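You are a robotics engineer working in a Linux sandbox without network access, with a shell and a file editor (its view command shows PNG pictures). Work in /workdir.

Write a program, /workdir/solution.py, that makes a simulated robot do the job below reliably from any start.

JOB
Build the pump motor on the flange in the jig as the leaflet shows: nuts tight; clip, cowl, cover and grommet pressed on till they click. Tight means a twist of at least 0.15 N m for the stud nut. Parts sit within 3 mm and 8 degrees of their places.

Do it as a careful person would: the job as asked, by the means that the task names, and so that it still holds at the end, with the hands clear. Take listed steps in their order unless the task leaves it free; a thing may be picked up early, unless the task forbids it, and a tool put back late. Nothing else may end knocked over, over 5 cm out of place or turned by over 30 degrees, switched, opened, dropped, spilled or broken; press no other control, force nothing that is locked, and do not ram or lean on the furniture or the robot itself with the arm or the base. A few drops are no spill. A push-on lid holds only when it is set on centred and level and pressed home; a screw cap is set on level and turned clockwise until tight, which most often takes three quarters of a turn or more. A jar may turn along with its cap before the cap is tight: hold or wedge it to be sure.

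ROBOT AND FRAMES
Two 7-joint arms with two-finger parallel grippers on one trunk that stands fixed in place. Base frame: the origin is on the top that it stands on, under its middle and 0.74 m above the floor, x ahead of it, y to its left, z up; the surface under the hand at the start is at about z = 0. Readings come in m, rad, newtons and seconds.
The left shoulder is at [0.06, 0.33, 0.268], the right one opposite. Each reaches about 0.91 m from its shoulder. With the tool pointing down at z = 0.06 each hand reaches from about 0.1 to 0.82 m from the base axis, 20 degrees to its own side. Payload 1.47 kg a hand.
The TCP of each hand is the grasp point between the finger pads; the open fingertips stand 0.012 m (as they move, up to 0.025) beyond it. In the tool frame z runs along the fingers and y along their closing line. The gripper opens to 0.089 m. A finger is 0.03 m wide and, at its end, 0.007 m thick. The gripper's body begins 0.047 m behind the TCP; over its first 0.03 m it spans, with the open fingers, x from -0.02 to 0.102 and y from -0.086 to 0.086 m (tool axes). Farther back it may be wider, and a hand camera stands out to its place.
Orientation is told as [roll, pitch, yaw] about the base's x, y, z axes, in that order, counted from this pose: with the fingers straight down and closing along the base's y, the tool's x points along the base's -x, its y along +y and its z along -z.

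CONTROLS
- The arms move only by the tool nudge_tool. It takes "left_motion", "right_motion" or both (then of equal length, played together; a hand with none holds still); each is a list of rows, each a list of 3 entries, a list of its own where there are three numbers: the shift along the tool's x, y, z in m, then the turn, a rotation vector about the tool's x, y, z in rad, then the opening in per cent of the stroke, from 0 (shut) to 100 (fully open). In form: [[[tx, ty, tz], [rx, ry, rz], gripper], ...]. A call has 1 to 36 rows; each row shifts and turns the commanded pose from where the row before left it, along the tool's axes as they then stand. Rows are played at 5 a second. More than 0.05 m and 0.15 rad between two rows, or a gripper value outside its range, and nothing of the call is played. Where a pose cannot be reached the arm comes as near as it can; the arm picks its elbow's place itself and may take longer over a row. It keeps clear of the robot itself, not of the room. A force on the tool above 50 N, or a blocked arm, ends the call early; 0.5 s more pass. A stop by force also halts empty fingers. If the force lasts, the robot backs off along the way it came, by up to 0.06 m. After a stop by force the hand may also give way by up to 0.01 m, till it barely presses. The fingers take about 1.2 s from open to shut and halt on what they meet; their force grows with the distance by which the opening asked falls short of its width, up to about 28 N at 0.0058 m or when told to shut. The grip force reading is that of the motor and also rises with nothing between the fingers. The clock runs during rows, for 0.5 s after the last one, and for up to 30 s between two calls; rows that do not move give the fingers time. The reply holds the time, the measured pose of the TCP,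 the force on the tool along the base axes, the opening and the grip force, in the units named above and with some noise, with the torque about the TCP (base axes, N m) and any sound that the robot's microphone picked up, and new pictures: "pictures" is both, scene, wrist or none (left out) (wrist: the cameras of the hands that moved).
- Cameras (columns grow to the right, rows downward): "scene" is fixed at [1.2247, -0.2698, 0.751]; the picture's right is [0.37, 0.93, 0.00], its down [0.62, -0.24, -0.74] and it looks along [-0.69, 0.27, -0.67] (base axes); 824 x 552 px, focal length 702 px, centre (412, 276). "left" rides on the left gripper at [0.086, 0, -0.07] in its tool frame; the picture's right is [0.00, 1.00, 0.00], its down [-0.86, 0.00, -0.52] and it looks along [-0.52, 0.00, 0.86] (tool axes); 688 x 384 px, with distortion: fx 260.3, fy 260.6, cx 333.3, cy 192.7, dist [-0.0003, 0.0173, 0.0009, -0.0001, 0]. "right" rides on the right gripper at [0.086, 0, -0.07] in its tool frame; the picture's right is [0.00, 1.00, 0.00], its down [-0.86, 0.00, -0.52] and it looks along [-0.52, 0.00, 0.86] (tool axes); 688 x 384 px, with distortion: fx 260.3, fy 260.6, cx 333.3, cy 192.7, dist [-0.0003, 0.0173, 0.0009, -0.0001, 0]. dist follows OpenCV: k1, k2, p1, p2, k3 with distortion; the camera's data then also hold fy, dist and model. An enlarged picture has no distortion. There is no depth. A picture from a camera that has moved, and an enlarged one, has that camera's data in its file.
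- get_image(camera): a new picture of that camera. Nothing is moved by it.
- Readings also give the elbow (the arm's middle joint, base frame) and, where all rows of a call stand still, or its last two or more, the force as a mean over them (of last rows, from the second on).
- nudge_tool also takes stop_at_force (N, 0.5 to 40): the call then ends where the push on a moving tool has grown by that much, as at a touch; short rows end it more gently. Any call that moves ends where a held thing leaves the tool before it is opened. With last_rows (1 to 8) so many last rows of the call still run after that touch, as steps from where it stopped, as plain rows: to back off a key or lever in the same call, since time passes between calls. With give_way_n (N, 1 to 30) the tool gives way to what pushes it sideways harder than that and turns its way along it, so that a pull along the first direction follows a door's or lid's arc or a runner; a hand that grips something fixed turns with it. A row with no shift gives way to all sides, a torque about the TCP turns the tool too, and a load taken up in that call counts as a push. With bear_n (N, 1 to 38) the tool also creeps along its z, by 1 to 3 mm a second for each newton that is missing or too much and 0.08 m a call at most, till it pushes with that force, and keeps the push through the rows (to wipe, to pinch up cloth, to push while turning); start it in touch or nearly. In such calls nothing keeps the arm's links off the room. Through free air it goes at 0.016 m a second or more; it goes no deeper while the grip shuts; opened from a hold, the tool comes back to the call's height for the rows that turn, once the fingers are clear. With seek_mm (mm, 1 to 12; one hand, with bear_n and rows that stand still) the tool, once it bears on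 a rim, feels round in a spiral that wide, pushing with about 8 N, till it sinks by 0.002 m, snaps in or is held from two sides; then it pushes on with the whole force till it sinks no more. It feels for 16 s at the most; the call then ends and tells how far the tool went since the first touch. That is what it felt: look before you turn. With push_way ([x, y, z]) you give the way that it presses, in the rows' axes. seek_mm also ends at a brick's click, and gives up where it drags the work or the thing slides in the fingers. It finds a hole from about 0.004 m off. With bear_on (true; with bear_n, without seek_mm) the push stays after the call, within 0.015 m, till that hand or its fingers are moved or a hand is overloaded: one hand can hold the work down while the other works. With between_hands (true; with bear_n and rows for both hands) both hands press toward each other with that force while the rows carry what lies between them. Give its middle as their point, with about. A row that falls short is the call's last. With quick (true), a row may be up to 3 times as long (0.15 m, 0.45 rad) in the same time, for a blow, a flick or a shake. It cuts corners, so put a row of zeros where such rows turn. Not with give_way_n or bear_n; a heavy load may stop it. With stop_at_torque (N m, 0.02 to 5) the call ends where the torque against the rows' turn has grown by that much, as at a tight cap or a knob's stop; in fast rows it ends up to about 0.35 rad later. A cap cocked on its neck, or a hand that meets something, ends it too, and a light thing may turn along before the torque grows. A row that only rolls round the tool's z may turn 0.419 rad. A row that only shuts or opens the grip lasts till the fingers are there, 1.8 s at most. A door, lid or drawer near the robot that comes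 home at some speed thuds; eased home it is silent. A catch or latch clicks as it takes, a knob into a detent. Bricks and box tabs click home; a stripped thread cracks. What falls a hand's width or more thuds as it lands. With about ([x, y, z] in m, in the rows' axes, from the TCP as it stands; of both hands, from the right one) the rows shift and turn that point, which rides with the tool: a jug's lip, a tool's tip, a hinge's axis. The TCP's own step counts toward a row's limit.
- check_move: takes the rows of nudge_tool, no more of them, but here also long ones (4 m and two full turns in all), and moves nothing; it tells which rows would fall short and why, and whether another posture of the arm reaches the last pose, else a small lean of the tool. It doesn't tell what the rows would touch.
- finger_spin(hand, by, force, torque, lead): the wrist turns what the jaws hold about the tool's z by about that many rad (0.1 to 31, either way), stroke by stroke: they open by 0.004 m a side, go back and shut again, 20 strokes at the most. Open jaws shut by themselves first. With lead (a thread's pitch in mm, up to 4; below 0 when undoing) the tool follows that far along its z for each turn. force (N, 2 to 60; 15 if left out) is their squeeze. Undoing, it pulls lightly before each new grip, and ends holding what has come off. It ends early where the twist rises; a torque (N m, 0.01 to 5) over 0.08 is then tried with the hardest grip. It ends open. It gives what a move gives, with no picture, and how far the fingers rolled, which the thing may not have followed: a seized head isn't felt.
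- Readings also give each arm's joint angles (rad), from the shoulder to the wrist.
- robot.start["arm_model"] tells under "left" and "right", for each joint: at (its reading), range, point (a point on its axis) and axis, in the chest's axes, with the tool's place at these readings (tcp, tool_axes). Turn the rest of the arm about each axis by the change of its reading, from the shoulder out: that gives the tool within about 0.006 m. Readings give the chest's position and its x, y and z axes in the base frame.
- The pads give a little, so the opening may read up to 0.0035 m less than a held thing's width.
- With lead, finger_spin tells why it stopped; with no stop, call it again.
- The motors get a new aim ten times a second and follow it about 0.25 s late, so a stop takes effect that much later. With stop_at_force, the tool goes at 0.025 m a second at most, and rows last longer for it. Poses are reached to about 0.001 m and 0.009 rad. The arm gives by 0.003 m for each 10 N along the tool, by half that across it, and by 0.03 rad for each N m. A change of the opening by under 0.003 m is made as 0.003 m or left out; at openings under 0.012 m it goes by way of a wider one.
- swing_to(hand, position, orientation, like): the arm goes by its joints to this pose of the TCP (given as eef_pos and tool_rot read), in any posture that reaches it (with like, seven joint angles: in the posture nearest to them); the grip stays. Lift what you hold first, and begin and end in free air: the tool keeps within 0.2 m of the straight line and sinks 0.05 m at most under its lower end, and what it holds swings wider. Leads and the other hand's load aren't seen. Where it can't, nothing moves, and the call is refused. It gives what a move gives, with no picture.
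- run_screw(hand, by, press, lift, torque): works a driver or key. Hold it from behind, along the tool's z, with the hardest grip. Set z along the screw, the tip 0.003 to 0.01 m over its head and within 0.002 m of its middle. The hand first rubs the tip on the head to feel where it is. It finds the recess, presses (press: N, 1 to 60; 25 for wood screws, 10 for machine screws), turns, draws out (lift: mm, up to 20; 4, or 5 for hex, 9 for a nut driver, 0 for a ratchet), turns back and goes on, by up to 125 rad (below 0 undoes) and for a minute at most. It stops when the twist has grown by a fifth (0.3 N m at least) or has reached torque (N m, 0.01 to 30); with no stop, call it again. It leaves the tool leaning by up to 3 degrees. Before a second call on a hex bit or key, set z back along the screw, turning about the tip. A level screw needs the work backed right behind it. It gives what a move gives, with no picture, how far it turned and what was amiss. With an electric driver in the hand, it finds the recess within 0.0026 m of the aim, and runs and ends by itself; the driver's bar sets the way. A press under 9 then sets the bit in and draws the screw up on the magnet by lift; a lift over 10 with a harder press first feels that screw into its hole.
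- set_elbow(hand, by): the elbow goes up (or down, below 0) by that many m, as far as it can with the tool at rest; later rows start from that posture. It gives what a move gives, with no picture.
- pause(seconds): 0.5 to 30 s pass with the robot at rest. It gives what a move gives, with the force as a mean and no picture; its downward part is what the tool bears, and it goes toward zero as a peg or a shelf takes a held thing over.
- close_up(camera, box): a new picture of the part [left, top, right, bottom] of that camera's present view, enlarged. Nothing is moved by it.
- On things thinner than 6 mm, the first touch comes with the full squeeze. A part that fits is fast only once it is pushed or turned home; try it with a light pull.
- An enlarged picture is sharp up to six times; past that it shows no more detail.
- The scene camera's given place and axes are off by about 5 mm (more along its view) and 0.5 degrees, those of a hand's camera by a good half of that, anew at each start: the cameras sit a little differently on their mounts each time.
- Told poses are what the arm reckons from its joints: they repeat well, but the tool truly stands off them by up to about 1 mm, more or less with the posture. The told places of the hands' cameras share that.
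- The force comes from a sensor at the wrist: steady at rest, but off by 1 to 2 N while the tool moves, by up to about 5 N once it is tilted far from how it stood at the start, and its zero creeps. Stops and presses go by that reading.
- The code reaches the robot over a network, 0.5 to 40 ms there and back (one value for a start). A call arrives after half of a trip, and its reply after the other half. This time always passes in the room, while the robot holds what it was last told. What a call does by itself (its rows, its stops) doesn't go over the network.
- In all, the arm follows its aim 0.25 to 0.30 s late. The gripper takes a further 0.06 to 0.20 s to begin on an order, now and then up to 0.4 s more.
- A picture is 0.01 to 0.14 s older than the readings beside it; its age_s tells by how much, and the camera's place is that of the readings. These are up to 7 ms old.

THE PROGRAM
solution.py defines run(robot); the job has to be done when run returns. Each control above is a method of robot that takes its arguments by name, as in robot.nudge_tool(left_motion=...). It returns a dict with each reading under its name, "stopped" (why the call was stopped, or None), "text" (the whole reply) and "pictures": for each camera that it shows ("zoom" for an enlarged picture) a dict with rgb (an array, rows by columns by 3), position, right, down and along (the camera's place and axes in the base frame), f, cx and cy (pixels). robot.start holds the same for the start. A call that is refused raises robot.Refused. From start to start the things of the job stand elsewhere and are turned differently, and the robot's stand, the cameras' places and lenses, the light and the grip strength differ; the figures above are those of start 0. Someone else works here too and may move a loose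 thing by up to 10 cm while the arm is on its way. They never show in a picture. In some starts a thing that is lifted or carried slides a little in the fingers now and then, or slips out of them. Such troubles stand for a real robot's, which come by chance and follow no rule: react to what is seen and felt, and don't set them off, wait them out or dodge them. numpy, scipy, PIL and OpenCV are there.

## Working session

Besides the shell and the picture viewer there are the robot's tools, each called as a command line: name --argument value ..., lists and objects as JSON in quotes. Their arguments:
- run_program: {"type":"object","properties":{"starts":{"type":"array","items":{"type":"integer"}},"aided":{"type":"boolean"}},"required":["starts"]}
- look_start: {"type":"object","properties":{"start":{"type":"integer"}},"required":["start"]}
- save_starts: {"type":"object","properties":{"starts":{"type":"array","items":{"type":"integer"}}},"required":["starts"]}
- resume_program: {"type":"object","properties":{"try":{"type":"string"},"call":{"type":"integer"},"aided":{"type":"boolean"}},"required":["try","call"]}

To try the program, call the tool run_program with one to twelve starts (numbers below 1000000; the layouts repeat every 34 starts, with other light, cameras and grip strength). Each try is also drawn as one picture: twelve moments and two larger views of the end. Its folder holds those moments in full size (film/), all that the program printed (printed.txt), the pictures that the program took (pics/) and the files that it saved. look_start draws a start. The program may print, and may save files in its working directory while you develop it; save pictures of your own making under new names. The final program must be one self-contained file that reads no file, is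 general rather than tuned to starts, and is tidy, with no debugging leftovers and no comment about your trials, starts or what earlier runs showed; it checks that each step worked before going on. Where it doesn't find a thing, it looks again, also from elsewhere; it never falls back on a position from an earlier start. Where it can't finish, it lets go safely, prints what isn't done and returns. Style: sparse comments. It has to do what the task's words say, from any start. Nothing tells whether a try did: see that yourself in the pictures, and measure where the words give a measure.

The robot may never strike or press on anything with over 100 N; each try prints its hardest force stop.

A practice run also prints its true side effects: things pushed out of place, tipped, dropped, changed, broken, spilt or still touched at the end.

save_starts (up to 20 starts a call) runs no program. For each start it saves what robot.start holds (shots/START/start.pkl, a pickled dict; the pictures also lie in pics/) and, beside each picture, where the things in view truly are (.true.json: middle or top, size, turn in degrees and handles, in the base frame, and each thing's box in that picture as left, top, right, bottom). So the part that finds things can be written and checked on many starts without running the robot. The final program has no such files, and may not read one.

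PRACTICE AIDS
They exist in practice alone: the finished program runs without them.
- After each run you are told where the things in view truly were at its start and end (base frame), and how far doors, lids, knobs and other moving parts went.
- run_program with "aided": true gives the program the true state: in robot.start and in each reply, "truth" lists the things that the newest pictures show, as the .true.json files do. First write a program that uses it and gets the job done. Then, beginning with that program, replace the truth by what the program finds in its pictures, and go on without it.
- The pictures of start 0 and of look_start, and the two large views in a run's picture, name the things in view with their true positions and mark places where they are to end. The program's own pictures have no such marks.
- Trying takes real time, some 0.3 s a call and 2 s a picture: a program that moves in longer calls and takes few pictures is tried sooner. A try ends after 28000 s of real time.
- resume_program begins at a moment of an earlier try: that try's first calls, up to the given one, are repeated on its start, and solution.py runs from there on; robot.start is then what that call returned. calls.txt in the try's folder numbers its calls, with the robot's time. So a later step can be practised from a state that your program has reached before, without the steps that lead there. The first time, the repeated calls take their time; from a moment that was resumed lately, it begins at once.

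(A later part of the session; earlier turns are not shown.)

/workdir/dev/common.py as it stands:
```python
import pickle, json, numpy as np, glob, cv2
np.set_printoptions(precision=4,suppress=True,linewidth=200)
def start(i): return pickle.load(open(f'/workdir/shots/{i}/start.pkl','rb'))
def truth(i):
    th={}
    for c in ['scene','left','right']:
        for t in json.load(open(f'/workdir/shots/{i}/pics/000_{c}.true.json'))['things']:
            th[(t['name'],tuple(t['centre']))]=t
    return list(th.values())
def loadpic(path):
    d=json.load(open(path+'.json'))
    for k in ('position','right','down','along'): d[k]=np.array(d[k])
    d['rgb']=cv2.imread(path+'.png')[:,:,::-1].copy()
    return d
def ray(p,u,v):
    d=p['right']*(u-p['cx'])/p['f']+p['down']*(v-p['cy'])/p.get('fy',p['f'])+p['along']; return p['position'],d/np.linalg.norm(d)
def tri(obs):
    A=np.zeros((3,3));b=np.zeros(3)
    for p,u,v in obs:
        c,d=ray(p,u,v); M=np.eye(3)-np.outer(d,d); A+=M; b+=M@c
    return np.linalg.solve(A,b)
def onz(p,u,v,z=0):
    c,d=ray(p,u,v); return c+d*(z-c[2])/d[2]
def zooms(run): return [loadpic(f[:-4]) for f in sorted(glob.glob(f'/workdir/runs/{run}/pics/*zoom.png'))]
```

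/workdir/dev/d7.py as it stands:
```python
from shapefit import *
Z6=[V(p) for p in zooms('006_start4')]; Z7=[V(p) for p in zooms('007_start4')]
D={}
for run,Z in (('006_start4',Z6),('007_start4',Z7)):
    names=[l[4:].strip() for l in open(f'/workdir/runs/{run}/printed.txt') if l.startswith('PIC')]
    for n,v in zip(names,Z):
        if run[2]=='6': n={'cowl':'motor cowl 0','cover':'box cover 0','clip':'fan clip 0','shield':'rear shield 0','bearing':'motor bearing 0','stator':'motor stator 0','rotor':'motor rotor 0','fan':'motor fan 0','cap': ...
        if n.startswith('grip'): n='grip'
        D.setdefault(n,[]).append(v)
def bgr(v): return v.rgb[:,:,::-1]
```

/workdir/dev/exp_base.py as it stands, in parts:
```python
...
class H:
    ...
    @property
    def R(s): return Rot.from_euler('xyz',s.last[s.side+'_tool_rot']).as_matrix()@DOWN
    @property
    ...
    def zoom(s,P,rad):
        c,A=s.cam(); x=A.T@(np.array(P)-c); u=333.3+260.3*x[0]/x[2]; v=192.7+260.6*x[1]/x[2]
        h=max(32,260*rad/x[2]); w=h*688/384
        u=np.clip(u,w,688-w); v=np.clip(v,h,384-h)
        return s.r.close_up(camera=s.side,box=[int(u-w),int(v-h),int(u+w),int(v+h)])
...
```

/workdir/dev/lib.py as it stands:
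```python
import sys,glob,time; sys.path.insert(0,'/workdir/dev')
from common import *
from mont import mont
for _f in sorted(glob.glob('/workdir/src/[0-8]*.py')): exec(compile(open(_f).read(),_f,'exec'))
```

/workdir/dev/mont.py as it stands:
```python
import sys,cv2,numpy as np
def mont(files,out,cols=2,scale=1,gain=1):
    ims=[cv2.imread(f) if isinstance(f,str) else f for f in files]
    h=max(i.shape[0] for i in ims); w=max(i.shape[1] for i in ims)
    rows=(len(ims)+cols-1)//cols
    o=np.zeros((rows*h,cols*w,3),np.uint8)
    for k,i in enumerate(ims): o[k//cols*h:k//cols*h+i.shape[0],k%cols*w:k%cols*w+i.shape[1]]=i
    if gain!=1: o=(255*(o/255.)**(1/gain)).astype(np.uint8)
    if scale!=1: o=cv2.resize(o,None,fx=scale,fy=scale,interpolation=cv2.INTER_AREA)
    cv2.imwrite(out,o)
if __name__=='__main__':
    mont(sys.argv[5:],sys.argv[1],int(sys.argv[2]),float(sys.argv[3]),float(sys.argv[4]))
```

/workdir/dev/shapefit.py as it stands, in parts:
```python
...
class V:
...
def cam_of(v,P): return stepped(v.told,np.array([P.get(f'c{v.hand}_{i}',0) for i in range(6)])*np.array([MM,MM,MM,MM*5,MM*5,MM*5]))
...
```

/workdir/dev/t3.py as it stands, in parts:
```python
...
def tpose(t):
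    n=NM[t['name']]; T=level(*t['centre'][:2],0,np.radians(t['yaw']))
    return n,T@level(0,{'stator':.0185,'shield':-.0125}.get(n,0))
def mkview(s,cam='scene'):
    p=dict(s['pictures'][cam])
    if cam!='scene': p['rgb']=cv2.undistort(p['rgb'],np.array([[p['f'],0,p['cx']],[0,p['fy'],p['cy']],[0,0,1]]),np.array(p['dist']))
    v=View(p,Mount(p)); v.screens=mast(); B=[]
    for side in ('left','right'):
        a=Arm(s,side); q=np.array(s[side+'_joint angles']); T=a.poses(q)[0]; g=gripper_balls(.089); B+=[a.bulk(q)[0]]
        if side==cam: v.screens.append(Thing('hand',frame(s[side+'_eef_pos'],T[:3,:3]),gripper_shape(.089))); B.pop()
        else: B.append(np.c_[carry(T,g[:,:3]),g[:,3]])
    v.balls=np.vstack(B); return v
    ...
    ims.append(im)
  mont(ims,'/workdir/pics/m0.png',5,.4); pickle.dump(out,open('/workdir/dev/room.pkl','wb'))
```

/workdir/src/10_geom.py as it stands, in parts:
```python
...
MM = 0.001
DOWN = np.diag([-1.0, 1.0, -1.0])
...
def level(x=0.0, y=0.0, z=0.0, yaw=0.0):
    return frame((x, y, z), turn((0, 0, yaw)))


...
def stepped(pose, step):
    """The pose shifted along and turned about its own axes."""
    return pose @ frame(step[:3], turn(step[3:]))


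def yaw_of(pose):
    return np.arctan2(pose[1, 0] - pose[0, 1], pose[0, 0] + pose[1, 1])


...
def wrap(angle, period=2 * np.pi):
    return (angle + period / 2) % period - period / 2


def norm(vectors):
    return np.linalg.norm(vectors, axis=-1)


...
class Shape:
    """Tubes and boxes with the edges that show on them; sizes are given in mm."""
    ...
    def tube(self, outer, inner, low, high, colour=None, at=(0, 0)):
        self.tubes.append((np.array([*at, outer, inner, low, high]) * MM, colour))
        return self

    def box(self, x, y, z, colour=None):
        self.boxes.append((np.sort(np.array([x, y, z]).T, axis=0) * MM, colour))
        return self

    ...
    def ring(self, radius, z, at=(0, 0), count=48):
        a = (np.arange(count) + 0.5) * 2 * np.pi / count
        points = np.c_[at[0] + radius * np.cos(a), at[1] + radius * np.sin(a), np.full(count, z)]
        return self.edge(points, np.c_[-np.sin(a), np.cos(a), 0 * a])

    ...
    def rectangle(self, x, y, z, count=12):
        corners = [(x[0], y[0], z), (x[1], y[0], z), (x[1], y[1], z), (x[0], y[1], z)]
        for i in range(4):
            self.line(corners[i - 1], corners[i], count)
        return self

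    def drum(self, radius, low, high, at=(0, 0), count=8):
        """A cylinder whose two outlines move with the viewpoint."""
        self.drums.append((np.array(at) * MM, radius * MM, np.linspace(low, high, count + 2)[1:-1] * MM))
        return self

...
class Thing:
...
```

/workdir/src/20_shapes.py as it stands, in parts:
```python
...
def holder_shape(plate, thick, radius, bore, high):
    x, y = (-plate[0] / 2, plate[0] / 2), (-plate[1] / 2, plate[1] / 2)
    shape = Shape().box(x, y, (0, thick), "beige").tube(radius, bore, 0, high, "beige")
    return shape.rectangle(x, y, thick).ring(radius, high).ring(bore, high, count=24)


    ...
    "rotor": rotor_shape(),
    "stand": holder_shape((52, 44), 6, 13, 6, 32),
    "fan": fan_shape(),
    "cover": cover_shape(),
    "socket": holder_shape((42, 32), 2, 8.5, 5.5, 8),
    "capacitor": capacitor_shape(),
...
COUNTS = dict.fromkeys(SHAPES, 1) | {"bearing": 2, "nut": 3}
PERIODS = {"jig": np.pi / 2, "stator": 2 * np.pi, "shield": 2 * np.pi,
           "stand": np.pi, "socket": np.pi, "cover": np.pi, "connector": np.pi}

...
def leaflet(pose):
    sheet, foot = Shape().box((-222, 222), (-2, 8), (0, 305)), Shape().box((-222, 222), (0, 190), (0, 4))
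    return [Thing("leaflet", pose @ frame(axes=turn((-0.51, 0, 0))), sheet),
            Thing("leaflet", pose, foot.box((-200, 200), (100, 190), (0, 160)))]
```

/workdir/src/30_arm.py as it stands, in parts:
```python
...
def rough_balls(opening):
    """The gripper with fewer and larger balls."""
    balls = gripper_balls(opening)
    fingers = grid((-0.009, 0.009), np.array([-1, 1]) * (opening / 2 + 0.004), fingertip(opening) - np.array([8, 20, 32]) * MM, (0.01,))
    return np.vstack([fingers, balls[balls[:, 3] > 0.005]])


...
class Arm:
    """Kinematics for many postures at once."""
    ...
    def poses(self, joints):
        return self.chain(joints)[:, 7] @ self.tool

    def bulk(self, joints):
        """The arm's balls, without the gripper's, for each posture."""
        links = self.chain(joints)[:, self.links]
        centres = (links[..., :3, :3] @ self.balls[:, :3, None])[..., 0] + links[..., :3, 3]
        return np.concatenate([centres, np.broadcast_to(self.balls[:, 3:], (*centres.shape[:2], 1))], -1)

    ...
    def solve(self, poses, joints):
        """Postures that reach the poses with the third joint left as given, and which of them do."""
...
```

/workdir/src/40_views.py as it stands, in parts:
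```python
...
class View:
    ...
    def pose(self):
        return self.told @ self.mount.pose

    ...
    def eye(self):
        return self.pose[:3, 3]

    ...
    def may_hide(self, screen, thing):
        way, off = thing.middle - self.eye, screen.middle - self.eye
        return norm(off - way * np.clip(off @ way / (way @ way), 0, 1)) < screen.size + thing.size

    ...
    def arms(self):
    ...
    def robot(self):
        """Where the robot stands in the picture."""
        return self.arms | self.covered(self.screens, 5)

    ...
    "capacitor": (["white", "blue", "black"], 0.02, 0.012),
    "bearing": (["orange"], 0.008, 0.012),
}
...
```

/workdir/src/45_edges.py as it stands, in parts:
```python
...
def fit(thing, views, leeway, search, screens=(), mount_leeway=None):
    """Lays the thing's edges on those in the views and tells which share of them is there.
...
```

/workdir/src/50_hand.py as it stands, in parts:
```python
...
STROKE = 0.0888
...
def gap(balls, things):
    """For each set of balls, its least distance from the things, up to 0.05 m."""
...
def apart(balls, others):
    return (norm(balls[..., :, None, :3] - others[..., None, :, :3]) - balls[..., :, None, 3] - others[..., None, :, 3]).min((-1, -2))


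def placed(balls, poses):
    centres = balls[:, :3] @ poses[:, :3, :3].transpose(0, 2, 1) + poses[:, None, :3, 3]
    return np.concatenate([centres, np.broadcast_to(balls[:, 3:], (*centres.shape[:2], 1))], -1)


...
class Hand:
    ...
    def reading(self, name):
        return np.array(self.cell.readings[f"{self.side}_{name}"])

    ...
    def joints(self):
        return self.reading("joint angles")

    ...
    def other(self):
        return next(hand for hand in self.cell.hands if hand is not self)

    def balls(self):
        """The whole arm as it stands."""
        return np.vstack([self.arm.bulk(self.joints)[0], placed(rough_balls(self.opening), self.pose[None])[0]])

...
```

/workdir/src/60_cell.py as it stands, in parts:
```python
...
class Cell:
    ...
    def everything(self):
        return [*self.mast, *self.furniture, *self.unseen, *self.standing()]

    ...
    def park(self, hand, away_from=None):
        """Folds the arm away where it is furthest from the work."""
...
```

View /workdir/runs/008_start0/film.png

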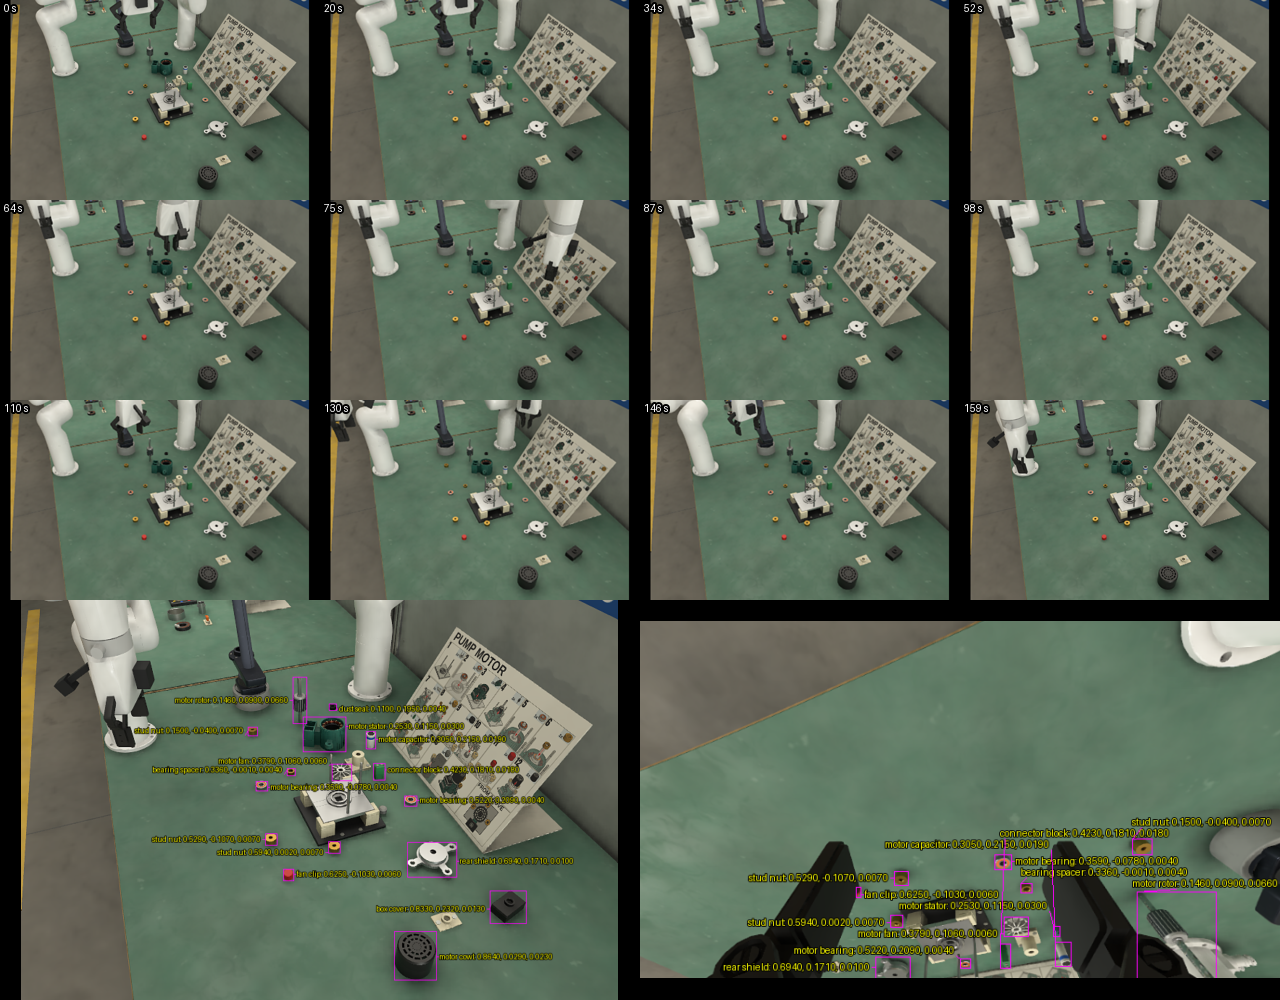

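```bash
cd /workdir && python3 - <<'E'
import sys; sys.path.insert(0,'dev')
from lib import *
import re
def near(run,P,minscale):
    out=[]
    for f in sorted(glob.glob(f'/workdir/runs/{run}/pics/*zoom.json')):
        d=json.load(open(f)); c=np.array(P)-d['position']; z=c@d['along']; u=c@d['right']/z*d['f']+d['cx']; v=c@d['down']/z*d['f']+d['cy']
        if z>0 and d['f']/z>minscale and 200<u<490 and 100<v<280: out.append((f[:-5],d['f']/z))
    return out
a=near('008_start8',(.37,-.009,.015),2500); b=near('008_start8',(.661,-.349,0),2000)+near('008_start0',(.8177,.118,0),2000); c=near('007_start4',(.0,0,0),1e9)
print(len(a),len(b))
names=[l[4:].strip() for l in open('/workdir/runs/007_start4/printed.txt') if l.startswith('PIC')]
fs=sorted(glob.glob('/workdir/runs/007_start4/pics/*zoom.png'))
st=[f for n,f in zip(names,fs) if n.startswith('stand')]
mont([cv2.imread(f)[:384,100:588] for f in st+[x[0]+'.png' for x in a[:1]+b[:2]]],'pics/m0.png',3,.8,1.2)
E
```

```text
11 3
```

View /workdir/pics/m0.png

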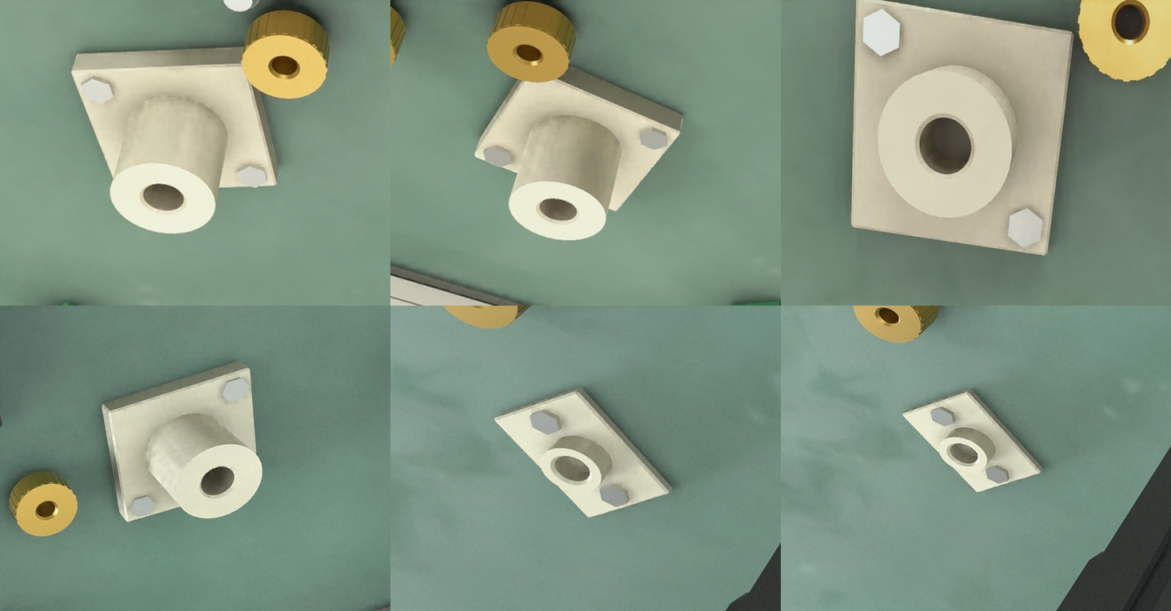

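```bash
cd /workdir/dev && cat > f5.py <<'E'
from d7 import *
P=json.load(open('p2.json'))
def holder(n):
    def fn(P):
        l,w,t,r,b,h=[P[n+'.'+k] for k in 'l w t r b h'.split()]
        s=Shape().box((-l,l),(-w,w),(0,t)).tube(r,b,0,h); return s.rectangle((-l,l),(-w,w),t).rectangle((-l,l),(-w,w),0).ring(r,h).ring(b,h,count=24).drum(r,t,h)
    return fn
vs=D['stand 0']
def T(v,u,w,z):
    cam=cam_of(v,P); d=cam[:3,:3]@np.r_[(np.array([u,w])-v.c)/v.f,1]; return cam[:3,3],d/norm(d)
def tri2(o):
    A=np.zeros((3,3));b=np.zeros(3)
    for v,u,w in o:
        c,d=T(v,u/.8+100,w/.8,0); M=np.eye(3)-np.outer(d,d); A+=M; b+=M@c
    return np.linalg.solve(A,b)*1e3
top=tri2([(vs[0],163,197),(vs[1],558-390,209),(vs[2],946-781,145)]); c1=tri2([(vs[0],72,71),(vs[1],475-390,155),(vs[2],856-781,0)]); c2=tri2([(vs[0],276,185),(vs[1],683-390,128),(vs[2],1046-781,254)]); print(top,c1,c2)
P.update({'s.x':top[0],'s.y':top[1],'s.a':-45,'s.l':22,'s.w':22,'s.t':6,'s.r':13,'s.b':5.5,'s.h':top[2]})
P=fit([(v,'s',holder('s')) for v in vs],P,['s.'+k for k in 'x y a l w t r b h'.split()],reaches=(12,8,5,3,2,2))
out=[]
for run,p,a in (('008_start8',(.661,-.3494,0),45),):
  vs=[]
  for f in sorted(glob.glob(f'/workdir/runs/{run}/pics/*zoom.json')):
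    d=json.load(open(f)); c=np.array(p)-d['position']; z=c@d['along']; u=c@d['right']/z*d['f']+d['cx']; v=c@d['down']/z*d['f']+d['cy']
    if z>0 and d['f']/z>2000 and 200<u<490 and 100<v<280: vs.append(V(loadpic(f[:-5]),1))
  P.update({f'c1_{i}':x for i,x in enumerate([1.16,.84,-3.86,2.77/5,-1.94/5,-1.48/5])})
  P.update({'k.x':p[0]*1e3,'k.y':p[1]*1e3,'k.a':a,'k.l':21,'k.w':16,'k.t':2,'k.r':8.5,'k.b':5.5,'k.h':8})
  P=fit([(v,'k',holder('k')) for v in vs],P,['k.'+k for k in 'x y a l w t r b h'.split()],reaches=(8,5,3,2,2))
E
python3 f5.py
```

```text
[367.6949  64.0698  33.2349] [401.3071  64.7889   6.7893] [333.5134  64.616    6.0719]
rms 0.329920964282241 inl 0.6747572815533981
s.x=367.72  s.y=64.41  s.a=-44.87  s.l=23.93  s.w=23.96  s.t=7.00  s.r=14.00  s.b=5.40  s.h=33.81
rms 0.182673358423387 inl 0.9047619047619048
k.x=661.32  k.y=-349.32  k.a=45.10  k.l=22.06  k.w=16.13  k.t=1.80  k.r=9.00  k.b=4.47  k.h=8.38
```

```bash
cd /workdir && python3 - <<'E'
import re
def sub(f,a,b,n=1):
    s=open(f).read(); assert a in s,(f,a); open(f,'w').write(s.replace(a,b))
sub('src/20_shapes.py','holder_shape((52, 44), 6, 13, 6, 32)','holder_shape((48, 48), 7, 14, 5.4, 34)')
sub('src/20_shapes.py','holder_shape((42, 32), 2, 8.5, 5.5, 8)','holder_shape((44, 32), 2, 9, 4.5, 8.2)')
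sub('src/20_shapes.py','''PERIODS = {"jig": np.pi / 2, "stator": 2 * np.pi, "shield": 2 * np.pi,
           "stand": np.pi, ''','''PERIODS = {"jig": np.pi / 2, "stator": 2 * np.pi, "shield": 2 * np.pi,
           "stand": np.pi / 2, ''')
sub('src/40_views.py','''    "bearing": (["orange"]''','''    "connector": (["green"], 0.018, 0.011),
    "bearing": (["orange"]''')
E
cat > dev/edit.py <<'E'
def sub(f,a,b):
    f='/workdir/src/'+f; s=open(f).read(); assert s.count(a)==1,(f,s.count(a),a); open(f,'w').write(s.replace(a,b))
def between(f,a,b,new):
    f='/workdir/src/'+f; s=open(f).read(); i=s.index(a); j=s.index(b,i) if b else len(s); open(f,'w').write(s[:i]+new+s[j:])
E
cat > src/05_dev.py <<'E'
import time as _time, pickle as _pickle, os as _os, sys as _sys  # DEV
_t0 = _time.time(); _n = [0]; _fits = []; _out = [None]  # DEV
def say(*a, loud=False):  # DEV
    if _out[0] is None: _out[0] = open("log.txt", "w")  # DEV
    with np.printoptions(suppress=True, linewidth=200):  # DEV
        for f in [_out[0]] + [_sys.stdout] * loud: print("[%d %.0fs]" % (_n[0], _time.time() - _t0), *[np.round(x, 2) if isinstance(x, (float, np.ndarray, np.floating)) else x for x in a], flush=True, file=f)  # DEV
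def log(hand, r):  # DEV
    _n[0] += 1  # DEV
    extra = [l for l in r["text"].split("\n") if not any(l.startswith(k) for k in ("time_s", "left_", "right_", "chest", "hardest", "stops so")) and "joints allow" not in l]  # DEV
    say("    ", hand.side[0], "t %.1f" % r["time_s"], "p", hand.pose[:3, 3] / MM, "err", (hand.pose[:3, 3] - hand.aim[:3, 3]) / MM, "F", hand.reading("ft_force"), "w %.1f" % (hand.opening / MM), "q", hand.joints[[2, 6]], *extra)  # DEV
def keep(cell, view, hand):  # DEV
    _n[0] += 1; view.number = _n[0]; view.side = hand.side if hand else "scene"  # DEV
def note(tag, view, thing, support, screens=()):  # DEV
    _fits.append(dict(tag=tag, number=view.number, side=view.side, camera=view.pose, name=thing.name, pose=thing.pose, support=support, screens=[(s.name, s.pose, s.shape.tubes, s.shape.boxes) for s in [*screens, *view.screens] if s is not thing and view.may_hide(s, thing)]))  # DEV
    _pickle.dump(_fits, open("fits.pkl", "wb"))  # DEV
E
cat > dev/fake.py <<'E'
import lib; from lib import *
from t3 import tpose
import os
lib._out[0]=open(os.devnull,'w')
room=pickle.load(open('/workdir/dev/room.pkl','rb'))
class Fake:
    class Refused(Exception): pass
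    def __init__(s,i): s.start=start(i); s.r=dict(s.start,text=''); s.arms={k:Arm(s.start,k) for k in ('left','right')}; s.n=0
    def put(s,h,q):
        T=s.arms[h].poses(q)[0]; s.r=dict(s.r); s.r[h+'_joint angles']=list(q); s.r[h+'_eef_pos']=T[:3,3]; s.r[h+'_tool_rot']=Rotation.from_matrix(T[:3,:3]@DOWN).as_euler('xyz'); return s.r
    def swing_to(s,hand,position,orientation,like): s.n+=1; return s.put(hand,np.array(like))
    def nudge_tool(s,left_motion=None,right_motion=None,**k):
        h='left' if left_motion else 'right'; q=np.array(s.r[h+'_joint angles']); T=s.arms[h].poses(q)[0]
        for t,r,g in left_motion or right_motion:
            T=stepped(T,np.r_[t,r]); q=s.arms[h].solve(T[None],q)[0][0]; s.r[h+'_opening']=g/100*STROKE
        return s.put(h,q)
def world(i,parts=True):
    c=Cell(Fake(i)); J,L,W=room[i]; J=min((J@level(yaw=k*np.pi/2) for k in range(4)),key=lambda T:abs(wrap(yaw_of(T)-yaw_of(L))))
    c.jig=Thing('jig',J); c.furniture=[*leaflet(L),Thing('wall',W,Shape().box((-1500, 1500), (-8, 45), (0, 520)))]
    if parts: c.loose=[Thing(*tpose(t)) for t in truth(i)]; c.unseen=[]
    return c
E
cat > dev/t6.py <<'E'
from fake import *
for i in (9,0):
    c=world(i,False); h=c.hands[0]; print(i,[x.room(x.joints) for x in c.hands])
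    A=h.arm.bulk(h.joints); T=placed(rough_balls(.0888),h.pose[None]); print([(t.name,gap(A[:,h.arm.links>2],[t]),gap(T,[t])) for t in c.everything()],apart(h.balls(),h.other.balls()))
    t=time.time(); c.park(h); print(time.time()-t,c.robot.n,h.pose[:3,3])
E
python3 dev/t6.py
```

```text
Traceback (most recent call last):
  File "/workdir/dev/t6.py", line 3, in <module>
    c=world(i,False); h=c.hands[0]; print(i,[x.room(x.joints) for x in c.hands])
  File "/workdir/dev/fake.py", line 18, in world
    c=Cell(Fake(i)); J,L,W=room[i]; J=min((J@level(yaw=k*np.pi/2) for k in range(4)),key=lambda T:abs(wrap(yaw_of(T)-yaw_of(L))))
                           ~~~~^^^
KeyError: 9
```

```bash
cd /workdir && python3 dev/t3.py $(seq 0 19) >/dev/null && sed -i "s#; pickle.dump(out,open('/workdir/dev/room.pkl','wb'))##" dev/t3.py && python3 dev/t6.py
```

```text
9 [array([-0.0185]), array([0.05])]
[('mast', array([0.05]), array([0.05])), ('mast', array([0.05]), array([0.05])), ('leaflet', array([0.05]), array([0.05])), ('leaflet', array([0.05]), array([0.05])), ('wall', array([-0.0185]), array([0.05])), ('unseen', array([0.05]), array([0.05])), ('jig', array([0.05]), array([0.05]))] 0.1333279491328188
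4.1726179122924805 5 [0.0508 0.6499 0.37  ]
0 [array([0.0188]), array([0.05])]
[('mast', array([0.05]), array([0.05])), ('mast', array([0.05]), array([0.05])), ('leaflet', array([0.05]), array([0.05])), ('leaflet', array([0.05]), array([0.05])), ('wall', array([0.0341]), array([0.019])), ('unseen', array([0.05]), array([0.05])), ('jig', array([0.05]), array([0.05]))] 0.3589487649295192
0.4683225154876709 3 [0.2951 0.3777 0.37  ]
```

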